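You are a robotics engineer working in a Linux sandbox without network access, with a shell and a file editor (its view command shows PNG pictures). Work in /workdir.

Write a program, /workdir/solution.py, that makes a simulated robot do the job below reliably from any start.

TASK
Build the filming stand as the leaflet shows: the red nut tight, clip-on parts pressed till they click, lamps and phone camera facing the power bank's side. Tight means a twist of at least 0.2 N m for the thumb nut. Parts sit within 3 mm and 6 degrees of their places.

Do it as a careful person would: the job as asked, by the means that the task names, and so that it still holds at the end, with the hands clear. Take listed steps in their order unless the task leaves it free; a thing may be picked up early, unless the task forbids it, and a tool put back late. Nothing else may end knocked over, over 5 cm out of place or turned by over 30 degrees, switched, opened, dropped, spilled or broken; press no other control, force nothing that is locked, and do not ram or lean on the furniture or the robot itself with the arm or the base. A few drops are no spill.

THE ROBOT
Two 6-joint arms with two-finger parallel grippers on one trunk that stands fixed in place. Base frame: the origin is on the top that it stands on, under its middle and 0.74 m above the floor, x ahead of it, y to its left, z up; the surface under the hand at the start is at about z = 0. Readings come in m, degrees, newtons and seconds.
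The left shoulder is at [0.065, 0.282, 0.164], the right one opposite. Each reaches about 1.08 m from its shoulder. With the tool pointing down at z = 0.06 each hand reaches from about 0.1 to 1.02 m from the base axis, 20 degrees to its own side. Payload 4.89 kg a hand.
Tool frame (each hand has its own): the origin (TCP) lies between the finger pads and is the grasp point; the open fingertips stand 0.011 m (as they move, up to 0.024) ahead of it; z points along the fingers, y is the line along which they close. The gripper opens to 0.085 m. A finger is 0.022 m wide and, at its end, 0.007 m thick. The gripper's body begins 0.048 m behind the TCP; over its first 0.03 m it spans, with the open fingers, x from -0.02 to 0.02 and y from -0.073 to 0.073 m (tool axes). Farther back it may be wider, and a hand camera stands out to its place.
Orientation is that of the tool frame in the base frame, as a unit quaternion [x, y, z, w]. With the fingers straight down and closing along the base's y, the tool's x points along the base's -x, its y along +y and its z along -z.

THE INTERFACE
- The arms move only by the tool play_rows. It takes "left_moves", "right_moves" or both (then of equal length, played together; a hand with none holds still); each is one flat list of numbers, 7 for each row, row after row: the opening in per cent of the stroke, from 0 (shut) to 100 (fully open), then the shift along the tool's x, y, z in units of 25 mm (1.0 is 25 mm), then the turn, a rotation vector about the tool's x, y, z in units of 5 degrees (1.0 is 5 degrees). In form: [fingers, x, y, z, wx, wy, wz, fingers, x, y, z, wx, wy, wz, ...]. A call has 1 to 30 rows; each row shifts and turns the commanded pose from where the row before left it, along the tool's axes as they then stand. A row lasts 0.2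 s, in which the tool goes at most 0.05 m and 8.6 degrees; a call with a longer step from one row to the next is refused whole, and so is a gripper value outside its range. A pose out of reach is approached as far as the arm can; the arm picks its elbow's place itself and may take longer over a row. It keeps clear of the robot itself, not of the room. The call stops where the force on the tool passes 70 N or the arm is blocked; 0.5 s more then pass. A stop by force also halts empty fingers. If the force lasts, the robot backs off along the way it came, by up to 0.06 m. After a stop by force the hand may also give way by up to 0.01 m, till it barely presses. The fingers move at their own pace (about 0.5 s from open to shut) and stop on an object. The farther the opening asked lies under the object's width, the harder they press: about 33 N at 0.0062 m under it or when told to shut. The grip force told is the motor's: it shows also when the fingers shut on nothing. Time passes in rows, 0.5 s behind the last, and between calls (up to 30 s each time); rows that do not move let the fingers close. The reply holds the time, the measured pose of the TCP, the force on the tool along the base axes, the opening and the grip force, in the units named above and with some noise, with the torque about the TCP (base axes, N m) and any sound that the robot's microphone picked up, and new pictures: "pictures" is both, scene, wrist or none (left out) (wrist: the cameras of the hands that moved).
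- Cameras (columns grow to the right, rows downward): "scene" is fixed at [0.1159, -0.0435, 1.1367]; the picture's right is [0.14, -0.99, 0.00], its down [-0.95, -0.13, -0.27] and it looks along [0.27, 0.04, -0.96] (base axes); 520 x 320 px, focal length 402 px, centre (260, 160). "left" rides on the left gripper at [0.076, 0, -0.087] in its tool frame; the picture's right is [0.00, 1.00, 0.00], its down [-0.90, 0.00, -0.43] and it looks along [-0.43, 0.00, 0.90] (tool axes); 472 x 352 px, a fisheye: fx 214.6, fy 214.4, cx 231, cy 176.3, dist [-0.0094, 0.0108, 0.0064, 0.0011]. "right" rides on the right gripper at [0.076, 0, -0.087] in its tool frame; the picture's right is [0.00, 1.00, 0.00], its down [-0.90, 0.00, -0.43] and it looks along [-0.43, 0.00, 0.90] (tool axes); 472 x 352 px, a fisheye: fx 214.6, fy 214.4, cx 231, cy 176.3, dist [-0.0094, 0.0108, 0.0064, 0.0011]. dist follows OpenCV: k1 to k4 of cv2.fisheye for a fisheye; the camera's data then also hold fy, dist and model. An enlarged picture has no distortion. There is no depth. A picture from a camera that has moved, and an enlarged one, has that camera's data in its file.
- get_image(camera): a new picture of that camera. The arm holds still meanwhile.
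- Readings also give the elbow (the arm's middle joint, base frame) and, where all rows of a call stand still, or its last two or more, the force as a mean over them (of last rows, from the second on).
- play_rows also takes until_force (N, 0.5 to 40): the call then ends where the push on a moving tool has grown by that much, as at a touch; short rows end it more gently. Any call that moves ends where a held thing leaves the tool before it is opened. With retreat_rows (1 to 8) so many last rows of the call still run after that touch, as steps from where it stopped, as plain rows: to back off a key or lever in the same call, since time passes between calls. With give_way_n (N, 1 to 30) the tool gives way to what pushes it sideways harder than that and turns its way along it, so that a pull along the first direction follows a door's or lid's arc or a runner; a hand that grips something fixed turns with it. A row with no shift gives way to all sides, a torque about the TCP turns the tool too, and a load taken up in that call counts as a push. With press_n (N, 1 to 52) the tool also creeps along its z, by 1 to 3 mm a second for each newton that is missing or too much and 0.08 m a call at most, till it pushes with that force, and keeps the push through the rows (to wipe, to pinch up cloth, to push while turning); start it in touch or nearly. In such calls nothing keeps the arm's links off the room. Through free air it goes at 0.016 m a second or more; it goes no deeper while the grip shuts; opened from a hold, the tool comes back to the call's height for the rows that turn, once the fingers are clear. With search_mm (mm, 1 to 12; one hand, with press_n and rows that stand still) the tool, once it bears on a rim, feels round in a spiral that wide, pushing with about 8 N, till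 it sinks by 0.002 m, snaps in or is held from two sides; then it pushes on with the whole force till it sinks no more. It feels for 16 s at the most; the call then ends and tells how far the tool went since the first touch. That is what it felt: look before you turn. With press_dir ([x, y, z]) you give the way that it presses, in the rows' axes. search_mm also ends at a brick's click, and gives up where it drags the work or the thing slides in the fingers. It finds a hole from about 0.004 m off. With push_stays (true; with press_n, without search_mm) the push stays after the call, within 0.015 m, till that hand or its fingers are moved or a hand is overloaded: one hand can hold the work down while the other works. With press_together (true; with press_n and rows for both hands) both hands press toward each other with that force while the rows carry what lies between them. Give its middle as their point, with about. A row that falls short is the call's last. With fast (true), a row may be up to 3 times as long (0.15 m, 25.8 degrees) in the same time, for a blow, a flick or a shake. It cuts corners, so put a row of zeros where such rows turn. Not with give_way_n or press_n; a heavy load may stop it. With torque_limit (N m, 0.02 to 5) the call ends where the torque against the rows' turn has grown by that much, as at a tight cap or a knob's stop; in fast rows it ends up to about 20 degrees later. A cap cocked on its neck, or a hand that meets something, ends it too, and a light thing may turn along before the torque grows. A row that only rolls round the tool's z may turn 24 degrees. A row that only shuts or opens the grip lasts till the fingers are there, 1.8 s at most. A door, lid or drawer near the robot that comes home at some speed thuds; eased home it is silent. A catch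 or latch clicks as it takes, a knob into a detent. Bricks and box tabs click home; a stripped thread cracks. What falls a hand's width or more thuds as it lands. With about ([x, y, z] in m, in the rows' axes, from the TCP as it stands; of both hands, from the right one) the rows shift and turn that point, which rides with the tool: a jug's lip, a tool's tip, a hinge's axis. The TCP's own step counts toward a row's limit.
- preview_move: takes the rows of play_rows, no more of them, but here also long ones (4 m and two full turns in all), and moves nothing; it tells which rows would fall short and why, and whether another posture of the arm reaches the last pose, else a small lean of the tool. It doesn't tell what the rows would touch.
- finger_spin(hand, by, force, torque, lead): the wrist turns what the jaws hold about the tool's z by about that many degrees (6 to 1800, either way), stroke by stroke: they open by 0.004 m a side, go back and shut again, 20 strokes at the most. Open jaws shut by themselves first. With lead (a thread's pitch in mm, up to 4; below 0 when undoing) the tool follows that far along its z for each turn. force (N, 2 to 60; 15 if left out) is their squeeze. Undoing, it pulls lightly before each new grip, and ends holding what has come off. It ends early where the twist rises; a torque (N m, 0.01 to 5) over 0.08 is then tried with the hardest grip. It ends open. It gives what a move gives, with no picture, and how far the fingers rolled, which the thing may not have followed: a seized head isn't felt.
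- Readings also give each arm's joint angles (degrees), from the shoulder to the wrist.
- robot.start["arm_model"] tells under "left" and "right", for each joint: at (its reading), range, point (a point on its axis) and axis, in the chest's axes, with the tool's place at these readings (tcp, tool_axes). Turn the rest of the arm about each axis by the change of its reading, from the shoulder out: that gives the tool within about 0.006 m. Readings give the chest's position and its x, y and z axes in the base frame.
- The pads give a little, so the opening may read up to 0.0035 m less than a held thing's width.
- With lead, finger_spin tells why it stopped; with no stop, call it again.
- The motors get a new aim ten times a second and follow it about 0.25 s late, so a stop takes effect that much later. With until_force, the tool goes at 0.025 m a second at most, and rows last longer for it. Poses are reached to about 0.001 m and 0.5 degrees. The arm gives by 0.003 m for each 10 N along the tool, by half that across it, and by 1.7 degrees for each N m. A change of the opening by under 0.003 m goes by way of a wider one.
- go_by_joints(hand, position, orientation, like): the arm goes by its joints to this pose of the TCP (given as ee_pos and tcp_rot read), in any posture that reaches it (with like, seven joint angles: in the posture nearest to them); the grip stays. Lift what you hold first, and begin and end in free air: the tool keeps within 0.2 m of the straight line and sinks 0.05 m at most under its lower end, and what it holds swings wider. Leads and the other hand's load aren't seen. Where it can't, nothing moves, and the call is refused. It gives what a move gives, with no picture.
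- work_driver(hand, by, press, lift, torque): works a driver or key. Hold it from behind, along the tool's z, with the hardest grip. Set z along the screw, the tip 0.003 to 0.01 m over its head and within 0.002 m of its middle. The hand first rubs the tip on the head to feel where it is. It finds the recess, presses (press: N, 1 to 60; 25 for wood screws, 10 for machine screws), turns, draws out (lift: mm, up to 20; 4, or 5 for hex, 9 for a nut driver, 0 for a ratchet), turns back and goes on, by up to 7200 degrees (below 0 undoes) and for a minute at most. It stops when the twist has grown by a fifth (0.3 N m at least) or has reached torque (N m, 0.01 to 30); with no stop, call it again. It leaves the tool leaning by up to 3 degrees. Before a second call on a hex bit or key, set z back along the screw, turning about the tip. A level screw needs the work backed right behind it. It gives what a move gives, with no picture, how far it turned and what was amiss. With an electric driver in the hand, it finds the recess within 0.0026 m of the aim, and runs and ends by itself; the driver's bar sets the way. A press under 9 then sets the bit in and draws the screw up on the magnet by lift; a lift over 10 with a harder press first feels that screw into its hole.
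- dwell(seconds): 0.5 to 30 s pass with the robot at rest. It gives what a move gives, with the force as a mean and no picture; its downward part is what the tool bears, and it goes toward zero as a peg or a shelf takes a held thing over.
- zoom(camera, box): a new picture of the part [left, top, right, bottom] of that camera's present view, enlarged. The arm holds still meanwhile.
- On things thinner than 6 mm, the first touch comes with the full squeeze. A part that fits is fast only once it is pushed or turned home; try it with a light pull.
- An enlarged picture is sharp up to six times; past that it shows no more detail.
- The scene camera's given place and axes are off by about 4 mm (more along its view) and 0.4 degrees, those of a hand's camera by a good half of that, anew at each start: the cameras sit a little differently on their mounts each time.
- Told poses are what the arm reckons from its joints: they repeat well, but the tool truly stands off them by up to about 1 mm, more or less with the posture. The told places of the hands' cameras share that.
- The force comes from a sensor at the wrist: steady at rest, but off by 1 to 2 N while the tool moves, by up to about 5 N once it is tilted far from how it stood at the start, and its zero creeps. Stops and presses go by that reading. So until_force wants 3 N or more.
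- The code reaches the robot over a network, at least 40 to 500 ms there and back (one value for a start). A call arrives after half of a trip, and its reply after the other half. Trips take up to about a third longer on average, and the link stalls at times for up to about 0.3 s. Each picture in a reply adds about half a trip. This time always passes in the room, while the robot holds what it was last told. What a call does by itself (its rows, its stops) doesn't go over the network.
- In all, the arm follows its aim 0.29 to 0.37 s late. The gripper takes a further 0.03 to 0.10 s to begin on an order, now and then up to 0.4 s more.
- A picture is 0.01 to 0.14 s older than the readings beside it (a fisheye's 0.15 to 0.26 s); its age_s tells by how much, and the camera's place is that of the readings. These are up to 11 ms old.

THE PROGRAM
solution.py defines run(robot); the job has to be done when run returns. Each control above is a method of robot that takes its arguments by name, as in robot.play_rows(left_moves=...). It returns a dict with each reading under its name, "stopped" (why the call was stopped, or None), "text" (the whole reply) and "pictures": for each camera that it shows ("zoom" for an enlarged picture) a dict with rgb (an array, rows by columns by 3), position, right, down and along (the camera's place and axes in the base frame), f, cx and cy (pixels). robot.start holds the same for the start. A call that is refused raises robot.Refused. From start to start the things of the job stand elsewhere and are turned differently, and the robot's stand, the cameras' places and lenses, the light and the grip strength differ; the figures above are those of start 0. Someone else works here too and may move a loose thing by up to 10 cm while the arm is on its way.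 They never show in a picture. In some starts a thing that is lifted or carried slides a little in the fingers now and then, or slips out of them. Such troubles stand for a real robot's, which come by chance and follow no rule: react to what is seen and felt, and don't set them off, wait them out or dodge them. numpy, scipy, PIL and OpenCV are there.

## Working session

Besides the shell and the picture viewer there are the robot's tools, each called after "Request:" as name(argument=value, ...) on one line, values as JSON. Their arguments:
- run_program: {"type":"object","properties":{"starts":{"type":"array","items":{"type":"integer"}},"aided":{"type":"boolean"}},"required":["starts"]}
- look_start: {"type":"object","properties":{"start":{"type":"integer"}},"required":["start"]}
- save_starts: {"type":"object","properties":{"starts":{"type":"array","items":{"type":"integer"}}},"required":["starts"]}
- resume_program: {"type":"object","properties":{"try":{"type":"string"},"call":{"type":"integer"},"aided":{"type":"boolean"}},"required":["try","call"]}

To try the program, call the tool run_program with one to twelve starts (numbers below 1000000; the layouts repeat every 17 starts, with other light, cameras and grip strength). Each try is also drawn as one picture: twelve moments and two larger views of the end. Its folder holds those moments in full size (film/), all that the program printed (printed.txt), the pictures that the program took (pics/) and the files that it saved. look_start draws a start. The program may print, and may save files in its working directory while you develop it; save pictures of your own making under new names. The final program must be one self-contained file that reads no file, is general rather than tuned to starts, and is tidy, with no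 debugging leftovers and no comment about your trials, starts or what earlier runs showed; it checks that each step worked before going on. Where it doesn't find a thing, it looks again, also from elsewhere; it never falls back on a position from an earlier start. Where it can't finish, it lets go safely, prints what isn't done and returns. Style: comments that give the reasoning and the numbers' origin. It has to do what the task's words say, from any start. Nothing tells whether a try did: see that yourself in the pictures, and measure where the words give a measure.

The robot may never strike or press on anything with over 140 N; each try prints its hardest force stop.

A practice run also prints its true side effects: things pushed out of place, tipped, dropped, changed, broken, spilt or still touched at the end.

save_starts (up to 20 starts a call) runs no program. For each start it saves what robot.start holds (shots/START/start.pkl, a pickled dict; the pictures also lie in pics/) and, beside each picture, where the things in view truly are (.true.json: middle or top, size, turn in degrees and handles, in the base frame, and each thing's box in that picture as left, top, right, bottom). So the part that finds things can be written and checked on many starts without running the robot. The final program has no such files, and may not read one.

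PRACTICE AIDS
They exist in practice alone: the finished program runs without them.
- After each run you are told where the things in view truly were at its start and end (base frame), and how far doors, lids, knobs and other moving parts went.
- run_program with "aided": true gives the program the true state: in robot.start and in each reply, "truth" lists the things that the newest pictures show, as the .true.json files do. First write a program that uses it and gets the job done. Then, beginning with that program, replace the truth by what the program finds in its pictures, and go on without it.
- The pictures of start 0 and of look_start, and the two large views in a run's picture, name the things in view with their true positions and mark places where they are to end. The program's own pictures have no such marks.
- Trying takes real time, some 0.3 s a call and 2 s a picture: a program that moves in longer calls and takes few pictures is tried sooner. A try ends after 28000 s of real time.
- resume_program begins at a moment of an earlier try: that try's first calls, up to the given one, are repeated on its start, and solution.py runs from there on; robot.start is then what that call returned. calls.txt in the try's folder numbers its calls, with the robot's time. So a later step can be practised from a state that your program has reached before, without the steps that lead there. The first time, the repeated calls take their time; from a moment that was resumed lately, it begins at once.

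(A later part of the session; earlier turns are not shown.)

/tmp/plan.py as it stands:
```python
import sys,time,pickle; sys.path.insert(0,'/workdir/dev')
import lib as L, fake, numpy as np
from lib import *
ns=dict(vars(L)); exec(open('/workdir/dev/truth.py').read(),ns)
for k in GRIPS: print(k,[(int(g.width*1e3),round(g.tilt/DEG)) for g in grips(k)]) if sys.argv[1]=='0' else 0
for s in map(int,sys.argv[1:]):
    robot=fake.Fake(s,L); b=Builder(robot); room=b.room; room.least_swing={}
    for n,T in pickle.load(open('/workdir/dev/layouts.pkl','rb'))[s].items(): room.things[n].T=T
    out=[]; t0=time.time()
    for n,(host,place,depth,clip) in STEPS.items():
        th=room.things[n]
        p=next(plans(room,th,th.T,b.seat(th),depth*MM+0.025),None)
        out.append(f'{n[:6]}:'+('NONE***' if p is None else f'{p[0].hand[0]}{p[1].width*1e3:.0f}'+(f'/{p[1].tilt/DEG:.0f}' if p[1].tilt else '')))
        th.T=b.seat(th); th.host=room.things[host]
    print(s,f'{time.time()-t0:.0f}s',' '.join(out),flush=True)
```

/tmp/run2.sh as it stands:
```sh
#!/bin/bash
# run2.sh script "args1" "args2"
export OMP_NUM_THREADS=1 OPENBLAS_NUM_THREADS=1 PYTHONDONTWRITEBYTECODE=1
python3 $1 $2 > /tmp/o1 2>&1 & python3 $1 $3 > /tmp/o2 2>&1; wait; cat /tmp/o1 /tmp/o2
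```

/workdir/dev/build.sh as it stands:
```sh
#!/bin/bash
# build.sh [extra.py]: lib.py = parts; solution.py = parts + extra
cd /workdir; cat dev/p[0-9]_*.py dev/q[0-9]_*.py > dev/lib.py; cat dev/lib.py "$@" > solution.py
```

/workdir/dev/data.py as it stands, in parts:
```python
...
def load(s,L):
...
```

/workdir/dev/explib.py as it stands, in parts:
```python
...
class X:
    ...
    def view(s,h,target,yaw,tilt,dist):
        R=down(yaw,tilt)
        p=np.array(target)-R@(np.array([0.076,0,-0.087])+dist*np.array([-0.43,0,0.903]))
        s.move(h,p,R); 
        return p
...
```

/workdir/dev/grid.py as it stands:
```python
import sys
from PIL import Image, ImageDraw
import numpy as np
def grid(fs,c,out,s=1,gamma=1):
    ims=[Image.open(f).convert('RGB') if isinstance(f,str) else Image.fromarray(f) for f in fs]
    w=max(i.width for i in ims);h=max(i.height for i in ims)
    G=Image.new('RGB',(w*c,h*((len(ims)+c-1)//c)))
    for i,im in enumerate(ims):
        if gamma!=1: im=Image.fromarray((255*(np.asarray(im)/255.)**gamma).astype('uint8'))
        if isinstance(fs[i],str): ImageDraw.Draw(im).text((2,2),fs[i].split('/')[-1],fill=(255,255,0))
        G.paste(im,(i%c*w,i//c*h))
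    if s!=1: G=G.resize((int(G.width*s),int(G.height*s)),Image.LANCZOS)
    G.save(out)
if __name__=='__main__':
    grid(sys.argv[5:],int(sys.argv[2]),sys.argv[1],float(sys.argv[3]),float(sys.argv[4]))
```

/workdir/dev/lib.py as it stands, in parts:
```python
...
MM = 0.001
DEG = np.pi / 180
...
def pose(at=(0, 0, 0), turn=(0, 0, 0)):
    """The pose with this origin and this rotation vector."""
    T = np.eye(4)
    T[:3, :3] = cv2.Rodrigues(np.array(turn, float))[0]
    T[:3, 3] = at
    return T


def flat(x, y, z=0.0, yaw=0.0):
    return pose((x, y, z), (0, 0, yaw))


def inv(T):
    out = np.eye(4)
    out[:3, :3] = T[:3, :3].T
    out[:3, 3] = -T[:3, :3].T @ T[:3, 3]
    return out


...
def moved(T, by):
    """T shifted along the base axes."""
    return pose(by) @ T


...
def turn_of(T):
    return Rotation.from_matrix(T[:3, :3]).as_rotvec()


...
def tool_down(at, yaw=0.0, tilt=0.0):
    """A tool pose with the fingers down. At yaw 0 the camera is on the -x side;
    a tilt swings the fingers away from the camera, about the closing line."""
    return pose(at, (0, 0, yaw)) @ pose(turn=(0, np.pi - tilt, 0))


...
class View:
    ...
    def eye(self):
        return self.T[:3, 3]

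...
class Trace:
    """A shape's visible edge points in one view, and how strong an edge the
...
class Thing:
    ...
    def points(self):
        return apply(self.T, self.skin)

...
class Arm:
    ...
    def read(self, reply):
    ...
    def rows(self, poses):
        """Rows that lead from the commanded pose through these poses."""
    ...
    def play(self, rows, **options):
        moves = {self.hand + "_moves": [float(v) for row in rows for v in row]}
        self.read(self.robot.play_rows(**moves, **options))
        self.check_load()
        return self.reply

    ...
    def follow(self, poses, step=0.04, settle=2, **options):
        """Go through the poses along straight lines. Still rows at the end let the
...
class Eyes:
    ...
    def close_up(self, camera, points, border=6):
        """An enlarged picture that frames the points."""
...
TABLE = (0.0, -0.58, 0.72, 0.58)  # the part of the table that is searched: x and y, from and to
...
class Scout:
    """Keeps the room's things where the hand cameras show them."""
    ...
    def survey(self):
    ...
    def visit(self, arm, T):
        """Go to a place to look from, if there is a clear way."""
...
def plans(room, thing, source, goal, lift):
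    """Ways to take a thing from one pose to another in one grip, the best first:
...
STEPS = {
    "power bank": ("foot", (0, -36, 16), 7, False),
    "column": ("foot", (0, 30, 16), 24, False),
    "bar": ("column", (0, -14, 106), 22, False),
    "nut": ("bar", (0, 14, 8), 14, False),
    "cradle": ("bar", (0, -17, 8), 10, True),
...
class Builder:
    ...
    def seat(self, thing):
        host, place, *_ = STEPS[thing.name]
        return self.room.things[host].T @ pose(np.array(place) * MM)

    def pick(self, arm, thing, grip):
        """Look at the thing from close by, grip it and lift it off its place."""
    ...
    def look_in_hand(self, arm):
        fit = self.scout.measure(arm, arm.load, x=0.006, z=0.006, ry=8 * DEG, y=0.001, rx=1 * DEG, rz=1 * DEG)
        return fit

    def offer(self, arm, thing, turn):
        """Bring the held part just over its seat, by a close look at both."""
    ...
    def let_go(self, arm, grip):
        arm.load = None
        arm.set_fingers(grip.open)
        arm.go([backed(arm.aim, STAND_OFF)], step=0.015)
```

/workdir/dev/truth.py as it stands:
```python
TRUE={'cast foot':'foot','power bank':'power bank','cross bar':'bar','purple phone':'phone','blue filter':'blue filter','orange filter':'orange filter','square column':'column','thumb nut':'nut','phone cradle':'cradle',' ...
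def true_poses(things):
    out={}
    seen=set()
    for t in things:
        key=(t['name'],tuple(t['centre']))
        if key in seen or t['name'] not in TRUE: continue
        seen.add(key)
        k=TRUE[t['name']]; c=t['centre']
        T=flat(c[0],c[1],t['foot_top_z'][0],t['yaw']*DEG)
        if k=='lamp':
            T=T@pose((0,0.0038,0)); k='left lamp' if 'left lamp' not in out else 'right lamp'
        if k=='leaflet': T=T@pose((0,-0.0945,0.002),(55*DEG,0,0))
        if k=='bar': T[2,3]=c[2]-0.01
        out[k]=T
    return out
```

```bash
cd /workdir/dev && python3 - <<'E'
import pickle,sys
sys.path.insert(0,'.')
import lib as L
d=pickle.load(open('layouts.pkl','rb')); d[10]['microphone']=L.flat(0.125,-0.33); pickle.dump(d,open('layouts.pkl','wb'))
E
/tmp/run2.sh /tmp/plan.py "10 11 12 13" "14 15 16"
cat > spy.py <<'E'
# ---------------- development only ----------------
import pickle, time, traceback
from PIL import Image
LOG=open('log.txt','w')
def log(*a):
    print(*a,file=LOG,flush=True)
def r1(v,k=1): return np.round(np.asarray(v,float),k).tolist()
class Spy:
    def __init__(s,robot): s.r=robot; s.start=robot.start; s.Refused=robot.Refused; s.n=0; s.truth={}; s.note(robot.start); s.keys=set(robot.start)
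    def note(s,reply):
        t=reply.get('truth')
        if t:
            if isinstance(t,dict): t=sum([v if isinstance(v,list) else v['things'] for v in t.values()],[])
            s.last_truth=t
    def __getattr__(s,name):
        f=getattr(s.r,name)
        def call(**k):
            r=f(**k); s.n+=1; s.note(r)
            o={a:(r1(b,2) if isinstance(b,(list,tuple,np.ndarray,float)) else b) for a,b in k.items() if not a.endswith('moves')}
            new=set(r)-s.keys; s.keys|=new
            if new: log('   new keys',{a:str(r[a])[:80] for a in new if a!='truth'})
            heard=[l for l in r.get('text','').split('\n') if 'sound' in l.lower() or 'click' in l or 'thud' in l]
            if name in('play_rows','finger_spin','dwell') and (o or r['stopped'] or heard):
                h=k.get('hand') or ('left' if 'left_moves' in k else 'right')
                log(f"   #{s.n} t{r['t']:.0f} {name[:4]} {h[0]} {o} p{r1(np.array(r[h+'_ee_pos'])/MM)} F{r1(r[h+'_wrist_force'])} M{r1(r[h+'_torque'],2)} w{r[h+'_opening']/MM:.1f}",r['stopped'] or '',[x[:200] for x in heard] or '')
                if name=='finger_spin' or 'search_mm' in k: log('      ',[l[:300] for l in r['text'].split('\n') if not l.startswith(('left','right','truth','chest','t:'))])
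            return r
        return call
def overlay(view,items,others=()):
    im=(255*(view.rgb/255.)**0.6).astype('uint8')
    for shape,T in items:
        t=Trace(view,shape,T,others,0.001)
        for p,o in zip(t.pixels,t.outline):
            x,y=np.rint(p).astype(int); im[y:y+2,x:x+2]=(255,0,0) if o else (0,200,255)
    return im
def diff(A,B,axes=None):
    """B relative to A: shift mm, turn deg, in the axes"""
    R=(A if axes is None else axes)[:3,:3]
    return f"{r1(R.T@(B[:3,3]-A[:3,3])/MM)} {r1(R.T@A[:3,:3]@turn_of(inv(A)@B)/DEG)}"
_measure=Scout.measure; _count=itertools.count()
def measure(self,arm,thing,points=None,**spans):
    before=thing.T; fit=_measure(self,arm,thing,points,**spans); k=next(_count); v=fit.views[0]
    log(f"  look{k} {thing.name}{' held' if thing is arm.load else ''}: {diff(before,fit.T,arm.T if thing is arm.load else None)} score {fit.score:.2f} merit {fit.merit:.2f} seen {fit.seen:.2f} f{v.f:.0f}")
    Image.fromarray(overlay(v,[(thing.shape,fit.T)],fit.others)).save(f'look{k}.jpg',quality=88)
    pickle.dump(dict(rgb=v.rgb,told=v.told,f=v.f,centre=v.centre,camera=v.camera,mounts=v.mounts,name=thing.name,before=before,T=fit.T,spans=spans,held=thing is arm.load,
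        things={n:t.T for n,t in self.room.things.items()},arms={h:{q:w for q,w in a.reply.items() if q.startswith(h)} for h,a in self.room.arms.items()}),open(f'look{k}.pkl','wb'))
    return fit
Scout.measure=measure
E
cat > x_truthspot.py <<'E'
_spot=Scout.spot
def spot(self,thing,views,area=TABLE):
    if thing.kind in('bar','foot'): return _spot(self,thing,views,area)
    thing.T=true_poses(self.room.robot.r.start['truth'] if isinstance(self.room.robot.r.start['truth'],list) else sum([v if isinstance(v,list) else v['things'] for v in self.room.robot.r.start['truth'].values()],[])).get(thing.name)
    return thing.T is not None
Scout.spot=spot
E
cat > x_mech.py <<'E'
def run(robot):
    robot=Spy(robot); b=Builder(robot); room=b.room
    try:
        b.scout.survey()
        for n,(host,place,depth,clip) in STEPS.items():
            th=room.things[n]; depth*=MM
            log('==',n,'call',robot.n)
            pickle.dump(dict(T={k:t.T for k,t in room.things.items()},host={k:t.host and t.host.name for k,t in room.things.items()},mounts=b.scout.eyes.mounts,call=robot.n),open(f'state_{n}.pkl','wb'))
            arm,grip,A,B=next(plans(room,th,th.T,b.seat(th),depth+0.025))
            turn=inv(b.seat(th))@B; th.T=A
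            b.pick(arm,th,grip); log('  width',arm.width,'hold vs plan',diff(inv(grip.G),arm.hold,np.eye(4)))
            b.look_in_hand(arm)
            at=b.offer(arm,th,turn)
            def state(what): log(f'  {what}: off {diff(at,arm.T,np.eye(4))} F{r1(arm.force)}')
            state('over')
            arm.follow([moved(arm.aim,(0,0,at[2,3]-arm.T[2,3]-0.002))],until_force=4); state('touch')
            down=r1(arm.T[:3,:3].T@(0,0,-1),3)
            if n=='nut':
                for k in range(6):
                    arm.load=None
                    r=robot.finger_spin(hand=arm.hand,by=1080,lead=1.25,torque=0.3); arm.read(r); arm.aim=arm.T; state('spun')
                    if r['stopped']: break
            else:
                for force in (6,12,20):
                    arm.play(arm.rows([arm.aim]*5),press_n=force,press_dir=down); arm.aim=arm.T; state(f'press {force}')
                b.look_in_hand(arm)
            b.let_go(arm,grip)
            th.T=b.seat(th); th.host=room.things[host]
            b.scout.measure(arm,th,x=0.004,y=0.004,z=0.008,rz=5*DEG*(not th.shape.round.all())+1e-6,rx=3*DEG,ry=3*DEG)
    except Exception: log(traceback.format_exc())
E
./build.sh dev/truth.py dev/spy.py dev/x_truthspot.py dev/x_mech.py; python3 -c "import ast;ast.parse(open('/workdir/solution.py').read())"
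```

```text
10 2s power :l44/-15 column:l36 bar:l56 nut:r27 cradle:r20 microp:l16/15 left l:r54 right :r54 windsh:r32 blue f:l3 orange:l3 phone:l8
11 2s power :r44 column:l36 bar:r56 nut:r27 cradle:l20 microp:l16 left l:r54 right :l54 windsh:r32 blue f:l3 orange:l3 phone:l8
12 2s power :r44 column:r36 bar:l56 nut:r27/15 cradle:l20/-30 microp:r16 left l:r54 right :r54 windsh:r32 blue f:l3 orange:l3 phone:l8
13 2s power :l44 column:l36 bar:r56 nut:l27 cradle:r20 microp:r16 left l:r54 right :r54 windsh:r32 blue f:r3 orange:r3 phone:l8
14 2s power :l44 column:l36 bar:l56 nut:l27 cradle:l20 microp:r16 left l:r54 right :r54 windsh:l32 blue f:l3 orange:l3 phone:l8
15 2s power :l44 column:r36 bar:r56 nut:r27 cradle:r20/15 microp:r16 left l:r54 right :r54 windsh:r32 blue f:l3 orange:l3 phone:l8
16 2s power :l44 column:r36 bar:r56 nut:r27 cradle:r20 microp:r16 left l:r54 right :r54/30 windsh:l32 blue f:l3 orange:l3 phone:l8
```

Request:
run_program(starts=[1], aided=true)

```text
start 1: the program ran to its end; ended at 220 s after 122 calls; force stops 0; side effects: fs column is still touched; picture: runs/014_start1/film.png
truly, at the start (base frame, m): cast foot middle [0.221, -0.011, 0.02], turned -112.0 degrees; power bank middle [0.21, 0.339, 0.011], turned 176.0 degrees; cross bar middle [0.461, -0.032, 0.022], turned -92.0 degrees; purple phone middle [0.427, 0.343, 0.043], turned -86.0 degrees; blue filter middle [0.364, 0.382, 0.044], turned -86.0 degrees; orange filter middle [0.369, 0.3, 0.044], turned -86.0 degrees; square column middle [0.496, 0.276, 0.064], turned -154.0 degrees; thumb nut middle [0.545, -0.257, 0.006], turned 92.0 degrees; phone cradle middle [0.375, 0.111, 0.016], turned -132.0 degrees; video lamp middle [0.452, -0.428, 0.033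], turned 26.0 degrees; video lamp middle [0.338, -0.382, 0.033], turned 169.0 degrees; microphone middle [0.277, -0.281, 0.038], turned 18.0 degrees; foam windshield middle [0.175, -0.327, 0.02], turned 98.0 degrees; leaflet middle [0.669, 0.025, 0.133], turned -90.0 degrees; slotted block middle [0.399, 0.306, 0.014], turned -86.0 degrees; bar rest middle [0.461, -0.032, 0.006], turned -92.0 degrees
truly, at the end (base frame, m): cast foot middle [0.221, -0.011, 0.02], turned -112.0 degrees; power bank middle [0.188, 0.003, 0.027], turned 68.0 degrees; cross bar middle [0.461, -0.032, 0.022], turned -92.0 degrees; purple phone middle [0.427, 0.343, 0.043], turned -86.0 degrees; blue filter middle [0.364, 0.382, 0.044], turned -86.0 degrees; orange filter middle [0.369, 0.3, 0.044], turned -86.0 degrees; square column middle [0.27, -0.031, 0.129], turned 158.0 degrees; thumb nut middle [0.545, -0.257, 0.006], turned 92.0 degrees; phone cradle middle [0.375, 0.111, 0.016], turned -132.0 degrees; video lamp middle [0.452, -0.428, 0.033], turned 26.0 degrees; video lamp middle [0.338, -0.382, 0.033], turned 169.0 degrees; microphone middle [0.277, -0.281, 0.038], turned 18.0 degrees; foam windshield middle [0.175, -0.327, 0.02], turned 98.0 degrees; bar rest middle [0.461, -0.032, 0.006], turned -92.0 degrees; slotted block middle [0.399, 0.306, 0.014], turned -86.0 degrees; leaflet middle [0.669, 0.025, 0.133], turned -90.0 degrees
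```

```bash
cd /workdir/runs/014_start1 && cat log.txt && python3 /workdir/dev/grid.py /tmp/g.png 5 0.6 1 $(ls look*.jpg | sort -V)
```

```text
   new keys {'left_mean force': '[-0.88, 0.96, -1.05]', 'right_mean force': '[-0.1, -0.78, -0.41]', "left joints allow a turn about the tool's z of": '[180.0, -160.0]'}
   new keys {"right joints allow a turn about the tool's z of": '[160.0, -180.0]'}
   new keys {'1.98 times; it has an f, cx and cy of its own': ''}
   new keys {'2.13 times; it has an f, cx and cy of its own': ''}
   new keys {'2.59 times; it has an f, cx and cy of its own': ''}
   new keys {'2.66 times; it has an f, cx and cy of its own': ''}
   new keys {'2.65 times; it has an f, cx and cy of its own': ''}
   new keys {'2.60 times; it has an f, cx and cy of its own': ''}
   new keys {'every row is in reach': ''}
   new keys {'1.07 times; it has an f, cx and cy of its own': ''}
   new keys {'1.86 times; it has an f, cx and cy of its own': ''}
   new keys {'2.20 times; it has an f, cx and cy of its own': ''}
   new keys {'2.58 times; it has an f, cx and cy of its own': ''}
   new keys {'2.32 times; it has an f, cx and cy of its own': ''}
   new keys {'1.85 times; it has an f, cx and cy of its own': ''}
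   new keys {'2.23 times; it has an f, cx and cy of its own': ''}
   new keys {'2.48 times; it has an f, cx and cy of its own': ''}
   new keys {'2.70 times; it has an f, cx and cy of its own': ''}
   new keys {'2.47 times; it has an f, cx and cy of its own': ''}
   new keys {'2.10 times; it has an f, cx and cy of its own': ''}
   new keys {'2.03 times; it has an f, cx and cy of its own': ''}
   new keys {'2.30 times; it has an f, cx and cy of its own': ''}
   new keys {'2.08 times; it has an f, cx and cy of its own': ''}
   new keys {'2.33 times; it has an f, cx and cy of its own': ''}
== power bank call 64
   new keys {'3.95 times; it has an f, cx and cy of its own': ''}
  look0 power bank: [0.4, 0.0, 0.2] [0.0, 0.0, 0.4] score 0.87 merit 0.69 seen 0.88 f847
   #75 t148 play r {'until_force': 6} p[210.2, 339.0, 31.1] F[0.9, -0.3, -0.3] M[0.06, 0.11, 0.01] w56.1  
  width 0.0439 hold vs plan [-0.2, 0.9, 0.1] [-0.1, -0.1, 0.1]
   new keys {'2.82 times; it has an f, cx and cy of its own': ''}
  look1 power bank held: [0.9, -0.4, -1.7] [0.3, 1.9, 0.3] score 0.72 merit 0.69 seen 0.76 f605
  look2 power bank held: [1.2, -0.5, -2.4] [0.1, 2.3, 0.2] score 0.75 merit 0.04 seen 0.77 f605
   new keys {'1.82 times; it has an f, cx and cy of its own': ''}
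  look3 foot: [-0.0, 0.1, 0.1] [0.0, 0.0, -0.0] score 0.77 merit 0.65 seen 0.59 f391
  over: off [0.1, -0.2, 10.9] [0.3, -0.1, -0.1] F[0.6, -0.6, -1.4]
   new keys {'stopped in row 2 (right hand)': 'the force on the tool changed by as much as was asked; the commanded pose now li'}
   #93 t173 play r {'until_force': 4} p[187.7, 2.4, 49.2] F[-0.2, -1.1, 0.8] M[0.07, 0.03, -0.01] w43.9 stopped in row 2 (right hand): the force on the tool changed by as much as was asked; the commanded pose now lies on the row's line, as far along as the tool got 
  touch: off [0.0, -0.5, 4.8] [0.2, 0.0, -0.2] F[-0.2, -1.1, 0.8]
   #94 t175 play r {'press_n': 6, 'press_dir': [0.04, -0.0, 1.0]} p[187.7, 2.4, 49.2] F[-1.1, -1.9, 5.6] M[0.0, 0.03, -0.03] w43.9  
  press 6: off [0.0, -0.5, 4.8] [0.2, 0.0, -0.2] F[-1.1, -1.9, 5.6]
   #95 t177 play r {'press_n': 12, 'press_dir': [0.04, -0.0, 1.0]} p[187.7, 2.3, 49.1] F[-1.4, -2.4, 8.7] M[-0.1, 0.06, -0.02] w43.9  
  press 12: off [0.0, -0.6, 4.7] [0.2, 0.0, -0.2] F[-1.4, -2.4, 8.7]
   #96 t179 play r {'press_n': 20, 'press_dir': [0.04, -0.0, 1.0]} p[187.7, 2.2, 49.0] F[-3.0, -5.4, 19.5] M[-0.05, 0.07, -0.03] w43.9  
  press 20: off [0.0, -0.7, 4.6] [0.3, -0.1, -0.2] F[-3.0, -5.4, 19.5]
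  look4 power bank held: [-0.9, -0.3, 1.5] [0.0, -2.0, -0.3] score 0.96 merit 0.08 seen 0.62 f604
   new keys {'3.92 times; it has an f, cx and cy of its own': ''}
  look5 power bank: [0.1, 0.7, 1.8] [-0.0, -0.0, 0.1] score 0.95 merit 0.21 seen 0.82 f840
== column call 101
   new keys {'6.44 times; it has an f, cx and cy of its own': ''}
  look6 column: [2.2, -0.9, 0.0] [0.0, 0.0, -0.0] score 0.46 merit 0.32 seen 0.77 f1383
   #109 t198 play l {'until_force': 6} p[498.6, 275.7, 117.1] F[-0.4, -0.4, 1.0] M[0.04, -0.07, 0.01] w48.3  
  width 0.0357 hold vs plan [0.2, 0.6, 0.3] [-0.0, 0.1, -0.4]
   new keys {'3.78 times; it has an f, cx and cy of its own': ''}
  look7 column held: [2.8, -0.0, -0.8] [-0.6, 2.6, 0.2] score 0.58 merit 0.40 seen 0.82 f811
  look8 column held: [-2.1, -0.3, -3.8] [-0.6, -1.6, 0.3] score 0.76 merit 0.28 seen 0.74 f811
   new keys {'2.80 times; it has an f, cx and cy of its own': ''}
  look9 foot: [1.3, 0.4, 0.1] [0.0, 0.0, -0.1] score 0.76 merit 0.22 seen 0.76 f601
Traceback (most recent call last):
  File "solution.py", line 1584, in run
    at=b.offer(arm,th,turn)
  File "solution.py", line 1488, in offer
    raise Trouble(f"the {host.name} is not seen")
<run_path>.Trouble: the foot is not seen
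```

View /tmp/g.png

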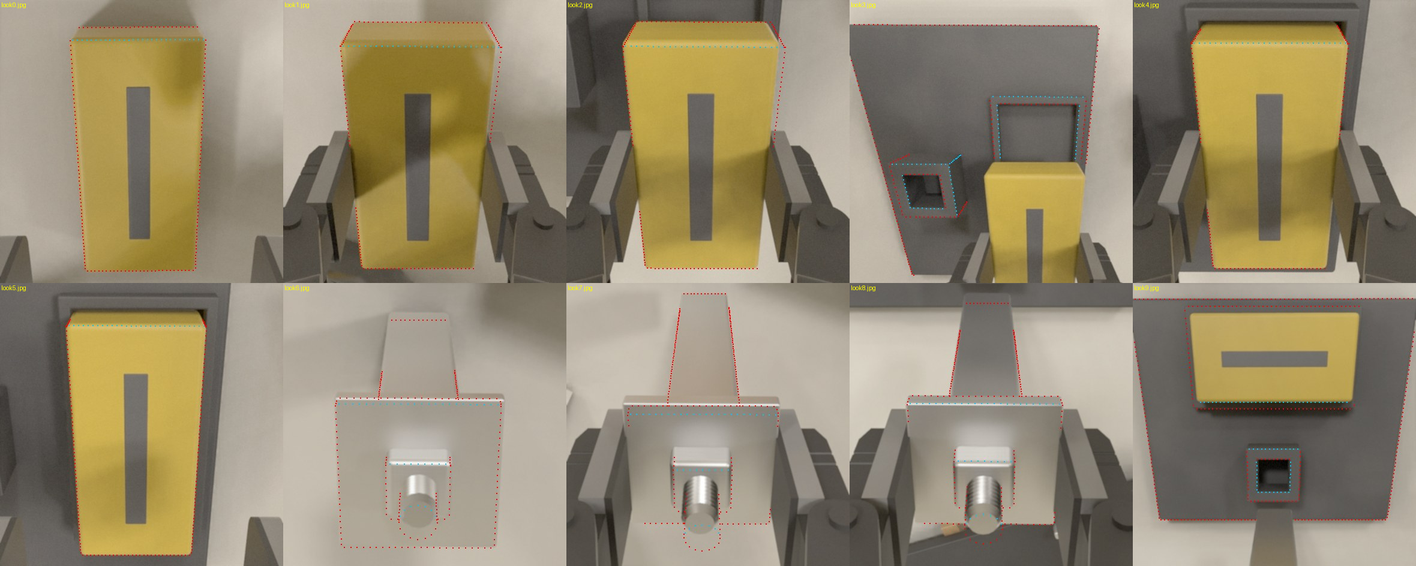

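```bash
cd /workdir && cat dev/measure.py | head -70; python3 dev/grid.py /tmp/g.png 3 1 1 runs/004_start0/col_0.png runs/004_start0/col_1.png runs/004_start0/col_2.png
```

```text
import sys,pickle,os
os.system('cat /workdir/dev/p1_geom.py /workdir/dev/p2_shape.py /workdir/dev/p3_view.py > /workdir/dev/lib.py')
sys.path.insert(0,'/workdir/dev')
from lib import *
from dbg import overlay
from grid import grid
from scipy.optimize import least_squares
D='dark'
def foot(d): return Shape([box(-85,85,-68,68,0,d['t'],D,1.0)]+frame(0,d['sy'],(d['so'],)*2,(d['si'],)*2,d['t'],40,D)+frame(0,d['py'],(d['pox'],d['poy']),(d['pix'],d['piy']),d['t'],d['pz'],D))
def bar(d):
    h=d['h'];y=d['hy'];t=d['t']
    return Shape([box(-150,-h,-28,28,0,t,D,.4),box(h,150,-28,28,0,t,D,.4),box(-h,h,-28,y-h,0,t,D,.4),box(-h,h,y+h,28,0,t,D,.4),
      box(-d['rx'],d['rx'],d['ry']-d['rw'],d['ry']+d['rw'],t,d['pz'],D,1.2),disc(d['mx'],d['my'],d['mr'],t,d['pz']-1,D)]+[box(s*d['lx']-d['ll'],s*d['lx']+d['ll'],d['ly']-d['lw'],d['ly']+d['lw'],t,d['pz'],D,1.2) for s in(-1,1)])
def lamp(d):
    S=[box(-d['bx'],d['bx'],-13,13,0,d['z0'],D),box(-27,27,-d['by'],d['by'],d['z0'],66,D),box(-27,27,d['fy'],-d['by'],d['z0'],d['z1'],D)]
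    for a,b,c,e in ((-27,-d['sx'],-27,-d['lx']),(d['sx'],27,d['lx'],27)):
        S+=[box(a,b,d['sy'],-d['by'],d['z1'],d['z2'],D),box(c,e,d['fy'],d['sy'],d['z1'],d['z2'],D)]
    return Shape(S)
def mic(d): return Shape([disc(0,0,d['rb'],0,d['zb'],D),disc(0,0,d['r'],d['zb'],d['z1'],D),disc(0,0,d['r2'],d['z1'],d['z2'],D),disc(0,0,d['r2'],d['z2'],75,D,d['r3'])])
def nut(d): return Shape([disc(0,0,d['r'],0,d['h'],D)],[bore(0,0,d['b'],d['h'])])
def col(d): return Shape([box(-d['s'],d['s'],-d['s'],d['s'],0,d['z0'],D),box(-18,18,-18,18,d['z0'],d['z1'],D),box(-d['b'],d['b'],-d['b'],d['b'],d['z1'],d['z2'],D,1.2),disc(0,0,d['r'],d['z2'],127,D)])
def bank(d): return Shape([box(-46,46,-22,22,0,22,D,2)])
def cradle(d): return Shape([box(-36,36,-d['o'],d['o'],0,d['z'],D),box(-36,36,-d['o'],-d['i'],d['z'],d['h'],D),box(-36,36,d['i'],d['o'],d['z'],d['h'],D)])
def wind(d): return Shape([disc(0,0,d['r'],0,d['z0'],D),disc(0,0,d['r'],d['z0'],d['z1'],D,d['r1']),disc(0,0,d['r1'],d['z1'],40,D,d['r2'])])
def block(d):
    S=[box(-120,120,-50,50,0,d['t'],D)]
    S+=frame(d['px'],d['py'],(d['pox'],d['poy']),(d['pix'],d['piy']),d['t'],d['pz'],D)
    for x in (d['f1'],d['f2']): S+=frame(x,d['fy'],(d['fox'],d['foy']),(d['fix'],d['fiy']),d['t'],d['pz'],D)
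    S+=frame(d['cx'],0,(d['co'],)*2,(d['ci'],)*2,d['t'],28,D)
    return Shape(S)
phone=lambda d:Shape([box(-68,68,-4,4,0,66,D,1.5)])
filt=lambda d:Shape([box(-23,23,-1.5,1.5,0,68,D)])
A='/workdir/runs/004_start0/';B='/workdir/runs/005_start3/'
mounts={k:np.eye(4) for k in('r0','l0','r3')}
def V(d,n,c): return View(pickle.load(open(d+n+'.pkl','rb'))['pictures']['zoom'],c,mounts)
parts={
'foot':[foot,dict(t=16,sy=30,so=16.5,si=10.4,py=-37,pox=51,poy=27,pix=47.5,piy=23.5,pz=22),flat(.326,.092,0,-178*DEG),[V(A,f'foot_{i}','r0') for i in range(4)]],
'bar':[bar,dict(h=7.4,hy=14,t=8,rx=20,ry=-17,rw=3,pz=20,mx=60,my=15,mr=4,lx=122,ll=8,ly=3,lw=4),flat(.481,-.046,.012,-95*DEG),[V(A,n,'r0') for n in 'barm_0 barm_1 barm_2 barr_0 barr_1 barr_2 barl_0 bar_0'.split()]],
'lamp':[lamp,dict(bx=17,z0=12,by=13,fy=-20.6,z1=16,z2=61,sx=23.5,lx=19,sy=-17),flat(.367,-.06,0,48*DEG)@pose((0,.0038,0)),[V(A,f'lamp_{i}','r0') for i in range(5)]],
'mic':[mic,dict(rb=13,zb=13,r=8,z1=55,r2=8,z2=73,r3=6),flat(.355,-.203),[V(A,f'mic_{i}','r0') for i in range(2)]],
'nut':[nut,dict(r=13.2,h=11,b=4.3),flat(.235,-.036),[V(A,f'nut_{i}','r0') for i in range(2)]],
'col':[col,dict(s=10,z0=102,z1=106,b=7,z2=113,r=4),flat(.295,.258,0,81*DEG),[V(A,f'col_{i}','l0') for i in range(3)]],
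'bank':[bank,{},flat(.317,.432,0,-46*DEG),[V(A,'bank_0','l0'),V(A,'block_0','l0')]],
'block':[block,dict(t=10,px=-35,py=30,pox=75,poy=11,pix=69,piy=4.6,pz=24,f1=-78,f2=4,fy=-30,fox=30,foy=8,fix=23.6,fiy=2,cx=90,co=19,ci=10.6),flat(.441,.345,0,-93*DEG),[V(A,f'block_{i}','l0') for i in range(2)]],
'phone':[phone,{},flat(.472,.379,.01,-93*DEG),[V(A,f'block_{i}','l0') for i in range(2)]],
'blue':[filt,{},flat(.414,.425,.01,-93*DEG),[V(A,f'block_{i}','l0') for i in range(2)]],
'orange':[filt,{},flat(.41,.343,.01,-93*DEG),[V(A,f'block_{i}','l0') for i in range(2)]],
'cradle':[cradle,dict(o=10,i=4.4,z=15,h=31),flat(.264,.091,0,-168*DEG),[V(B,f'cradle_{i}','r3') for i in range(4)]],
'wind':[wind,dict(r=16,z0=27,z1=35,r1=13.5,r2=7),flat(.496,-.388),[V(B,f'wind_{i}','r3') for i in range(2)]],
}
def free(T,s,yaw=True): return freedoms(T,x=s,y=s,rz=s*10) if yaw else freedoms(T,x=s,y=s)
ROUND=('mic','nut','wind')
# stage 1: mounts from independent fits per view
def calib(cam,names,it=3):
  for _ in range(it):
    obs=[]
    for j,n in enumerate(names):
        fn,d,T,views=parts[n]; S=fn(d)
        for v in views:
            F=Fit(S,T,[v],free(T,.004,n not in ROUND))
            for t in F.traces: obs.append((j,v,t.local,t.pixels+t.gap[:,None]*t.normal,t.normal,t.sure*t.weight*(abs(t.gap)<3),t.scale))
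    def res(x):
        M=pose(x[:3],x[3:6]); r=[x[:3]/.003,x[3:6]/.005]
        for j,v,l,m,nr,w,sc in obs:
            T=parts[names[j]][2]@flat(x[6+3*j],x[7+3*j],0,x[8+3*j])
            r.append(((v.project(apply(T,l),v.told@M)-m)*nr).sum(1)*w/sc/.0003)
        r.append(x[6:]/.05)
        return np.concatenate(r)
    x=least_squares(res,np.zeros(6+3*len(names)),loss='cauchy',x_scale=.001).x
    mounts[cam]=pose(x[:3],x[3:6])
```

View /tmp/g.png

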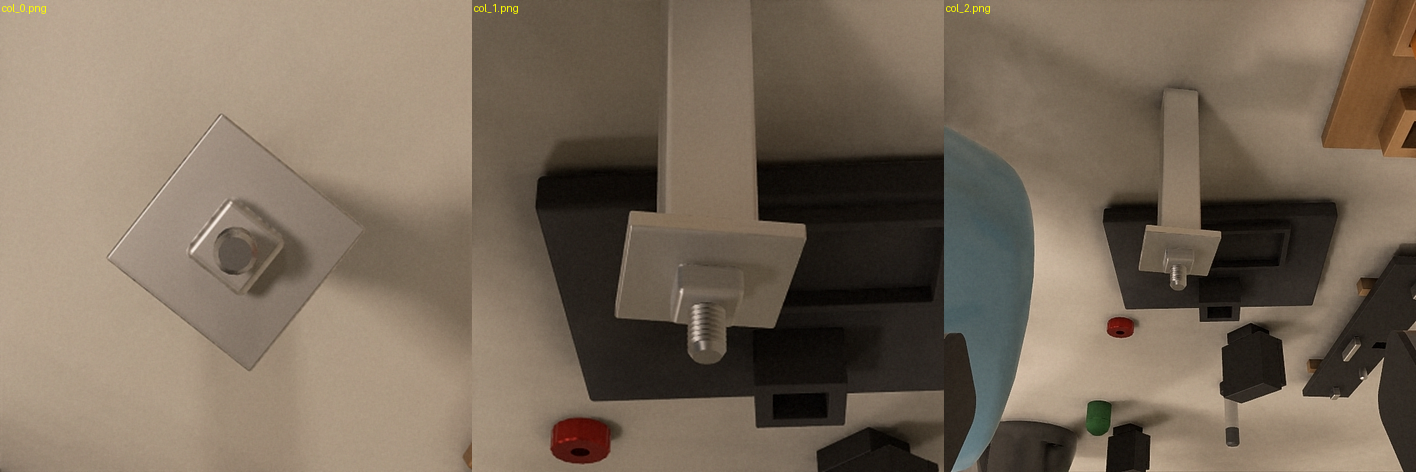

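```bash
cd /workdir/dev && python3 - <<'E'
s=open('spy.py').read()
s=s.replace("""            new=set(r)-s.keys; s.keys|=new
""","""            new={k for k in set(r)-s.keys if 'times' not in k and 'row' not in k and 'joints allow' not in k and 'mean' not in k}; s.keys|=new
""")
s=s.replace("r['stopped'] or '',","(r['stopped'] or '').replace('the force on the tool changed by as much as was asked','touch').split('; the commanded')[0],")
s+='''
def save_state(b,name):
    room=b.room
    pickle.dump(dict(T={k:t.T for k,t in room.things.items()},host={k:t.host and t.host.name for k,t in room.things.items()},mounts=b.scout.eyes.mounts,call=b.robot.n,
        start={k:v for k,v in b.robot.start.items()},order={h:a.order for h,a in room.arms.items()}),open(f'state_{name}.pkl','wb'))
def begin(robot):
    """a Builder, restored from STATE if this is a resumed try"""
    robot=Spy(robot)
    if 'STATE' not in globals(): return robot,Builder(robot),False
    import base64,zlib
    st=pickle.loads(zlib.decompress(base64.b64decode(STATE))); now=robot.start; robot.start=st['start']; robot.n=st['call']
    b=Builder(robot); room=b.room; room.least_swing={}
    now=robot.r.dwell(seconds=0.5); robot.n+=1
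    for h,a in room.arms.items(): a.read(now); a.aim=a.T; a.order=st.get('order',{}).get(h,a.opening)
    for k,t in room.things.items(): t.T=st['T'][k]; t.host=room.things.get(st['host'][k])
    b.scout.eyes.mounts.update(st['mounts'])
    return robot,b,True
def keep(v,name):
    pickle.dump(dict(rgb=v.rgb,told=v.told,f=v.f,centre=v.centre,camera=v.camera,mounts=v.mounts),open(name+'.pkl','wb')); Image.fromarray(v.rgb).save(name+'.png')
'''
open('spy.py','w').write(s)
E
cat > state.py <<'E'
"""state.py runs/xxx/state_foo.pkl -> /tmp/state.py"""
import sys,pickle,zlib,base64,numpy as np,re
st=pickle.load(open(sys.argv[1],'rb'))
if 'start' not in st: st['start']=pickle.load(open('/workdir/shots/%d/start.pkl'%int(re.search(r'start(\d+)',sys.argv[1])[1]),'rb'))
for p in st['start']['pictures'].values(): p['rgb']=np.zeros_like(p['rgb'])
open('/tmp/state.py','w').write('STATE="%s"\n'%base64.b64encode(zlib.compress(pickle.dumps(st))).decode()); print('call',st['call'])
E
cat > x_col.py <<'E'
def run(robot):
    robot,b,_=begin(robot); room=b.room; th=room.things['column']; arm=room.arms['left']
    try:
        k=0
        for yaw,tilt,z in ((0,0,0.1),(26,40,0.09),(26,60,0.11),(-64,50,0.10),(-64,20,0.10),(116,20,0.1),(26,-24,0.1),(-19,55,0.1)):
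            T=tool_down(th.T[:3,3]+(0,0,z),yaw*DEG,tilt*DEG)@pose((0,0,-0.085))
            if b.scout.visit(arm,T):
                keep(b.scout.eyes.close_up('left',th.points),f'c{k}'); k+=1
                keep(b.scout.eyes.close_up('left',th.points[th.points[:,2]>0.095]),f'c{k}'); k+=1
            else: log('no',yaw,tilt)
    except Exception: log(traceback.format_exc())
E
python3 state.py ../runs/014_start1/state_column.pkl; ./build.sh /tmp/state.py dev/truth.py dev/spy.py dev/x_col.py
```

```text
call 101
```

Request:
resume_program(try="014_start1", call=101, aided=true)

```text
start 1: the program ran to its end; ended at 186 s after 2 calls; force stops 0; side effects: none; picture: runs/015_start1/film.png
truly, at the start (base frame, m): cast foot middle [0.221, -0.011, 0.02], turned -112.0 degrees; power bank middle [0.21, 0.339, 0.011], turned 176.0 degrees; cross bar middle [0.461, -0.032, 0.022], turned -92.0 degrees; purple phone middle [0.427, 0.343, 0.043], turned -86.0 degrees; blue filter middle [0.364, 0.382, 0.044], turned -86.0 degrees; orange filter middle [0.369, 0.3, 0.044], turned -86.0 degrees; square column middle [0.496, 0.276, 0.064], turned -154.0 degrees; thumb nut middle [0.545, -0.257, 0.006], turned 92.0 degrees; phone cradle middle [0.375, 0.111, 0.016], turned -132.0 degrees; video lamp middle [0.452, -0.428, 0.033], turned 26.0 degrees; video lamp middle [0.338, -0.382, 0.033], turned 169.0 degrees; microphone middle [0.277, -0.281, 0.038], turned 18.0 degrees; foam windshield middle [0.175, -0.327, 0.02], turned 98.0 degrees; leaflet middle [0.669, 0.025, 0.133], turned -90.0 degrees; slotted block middle [0.399, 0.306, 0.014], turned -86.0 degrees; bar rest middle [0.461, -0.032, 0.006], turned -92.0 degrees
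truly, at the end (base frame, m): cast foot middle [0.221, -0.011, 0.02], turned -112.0 degrees; power bank middle [0.188, 0.003, 0.027], turned 68.0 degrees; cross bar middle [0.461, -0.032, 0.022], turned -92.0 degrees; purple phone middle [0.427, 0.343, 0.043], turned -86.0 degrees; blue filter middle [0.364, 0.382, 0.044], turned -86.0 degrees; orange filter middle [0.369, 0.3, 0.044], turned -86.0 degrees; square column middle [0.496, 0.276, 0.064], turned -154.0 degrees; thumb nut middle [0.545, -0.257, 0.006], turned 92.0 degrees; phone cradle middle [0.375, 0.111, 0.016], turned -132.0 degrees; video lamp middle [0.452, -0.428, 0.033], turned 26.0 degrees; video lamp middle [0.338, -0.382, 0.033], turned 169.0 degrees; microphone middle [0.277, -0.281, 0.038], turned 18.0 degrees; foam windshield middle [0.175, -0.327, 0.02], turned 98.0 degrees; bar rest middle [0.461, -0.032, 0.006], turned -92.0 degrees; slotted block middle [0.399, 0.306, 0.014], turned -86.0 degrees
```

```bash
cd /workdir/runs/015_start1; cat log.txt; cat printed.txt; ls
```

```text
Traceback (most recent call last):
  File "solution.py", line 1592, in run
    if b.scout.visit(arm,T):
       ~~~~~~~~~~~~~^^^^^^^
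  File "solution.py", line 1295, in visit
    self.room.travel(arm, T)
    ~~~~~~~~~~~~~~~~^^^^^^^^
  File "solution.py", line 1027, in travel
    if self.make_way(arm, [p for p in postures if p.q is not None]) and arm.reaches(path + list(then)):
                                                                        ~~~~~~~~~~~^^^^^^^^^^^^^^^^^^^
  File "solution.py", line 833, in reaches
    return "fall short" not in self.robot.preview_move(**{self.hand + "_moves": moves})["text"]
                               ~~~~~~~~~~~~~~~~~~~~~~~^^^^^^^^^^^^^^^^^^^^^^^^^^^^^^^^^
  File "solution.py", line 1536, in call
    r=f(**k); s.n+=1; s.note(r)
Refused: 100.35294117647058 is not a number from 0 to 100

calls.txt
film
film.png
log.txt
pics
printed.txt
solution.py
```

```bash
cd /workdir/dev; sed -i "s/a.order=st.get('order',{}).get(h,a.opening)/a.order=min(STROKE,st.get('order',{}).get(h,a.opening))/" spy.py;  ./build.sh /tmp/state.py dev/truth.py dev/spy.py dev/x_col.py
```

```text
(no output)
```

Request:
resume_program(try="014_start1", call=101, aided=true)

```text
start 1: the program ran to its end; ended at 235 s after 37 calls; force stops 0; side effects: none; picture: runs/016_start1/film.png
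truly, at the start (base frame, m): cast foot middle [0.221, -0.011, 0.02], turned -112.0 degrees; power bank middle [0.21, 0.339, 0.011], turned 176.0 degrees; cross bar middle [0.461, -0.032, 0.022], turned -92.0 degrees; purple phone middle [0.427, 0.343, 0.043], turned -86.0 degrees; blue filter middle [0.364, 0.382, 0.044], turned -86.0 degrees; orange filter middle [0.369, 0.3, 0.044], turned -86.0 degrees; square column middle [0.496, 0.276, 0.064], turned -154.0 degrees; thumb nut middle [0.545, -0.257, 0.006], turned 92.0 degrees; phone cradle middle [0.375, 0.111, 0.016], turned -132.0 degrees; video lamp middle [0.452, -0.428, 0.033], turned 26.0 degrees; video lamp middle [0.338, -0.382, 0.033], turned 169.0 degrees; microphone middle [0.277, -0.281, 0.038], turned 18.0 degrees; foam windshield middle [0.175, -0.327, 0.02], turned 98.0 degrees; leaflet middle [0.669, 0.025, 0.133], turned -90.0 degrees; slotted block middle [0.399, 0.306, 0.014], turned -86.0 degrees; bar rest middle [0.461, -0.032, 0.006], turned -92.0 degrees
truly, at the end (base frame, m): cast foot middle [0.221, -0.011, 0.02], turned -112.0 degrees; power bank middle [0.188, 0.003, 0.027], turned 68.0 degrees; cross bar middle [0.461, -0.032, 0.022], turned -92.0 degrees; purple phone middle [0.427, 0.343, 0.043], turned -86.0 degrees; blue filter middle [0.364, 0.382, 0.044], turned -86.0 degrees; orange filter middle [0.369, 0.3, 0.044], turned -86.0 degrees; square column middle [0.496, 0.276, 0.064], turned -154.0 degrees; thumb nut middle [0.545, -0.257, 0.006], turned 92.0 degrees; phone cradle middle [0.375, 0.111, 0.016], turned -132.0 degrees; video lamp middle [0.452, -0.428, 0.033], turned 26.0 degrees; video lamp middle [0.338, -0.382, 0.033], turned 169.0 degrees; microphone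 middle [0.277, -0.281, 0.038], turned 18.0 degrees; foam windshield middle [0.175, -0.327, 0.02], turned 98.0 degrees; slotted block middle [0.399, 0.306, 0.014], turned -86.0 degrees; bar rest middle [0.461, -0.032, 0.006], turned -92.0 degrees; leaflet middle [0.669, 0.025, 0.133], turned -90.0 degrees
```

```bash
cd /workdir/runs/016_start1; cat log.txt; python3 /workdir/dev/grid.py /tmp/g.png 4 0.75 0.8 $(ls c*.png | sort -V)
```

```text
no -19 55
```

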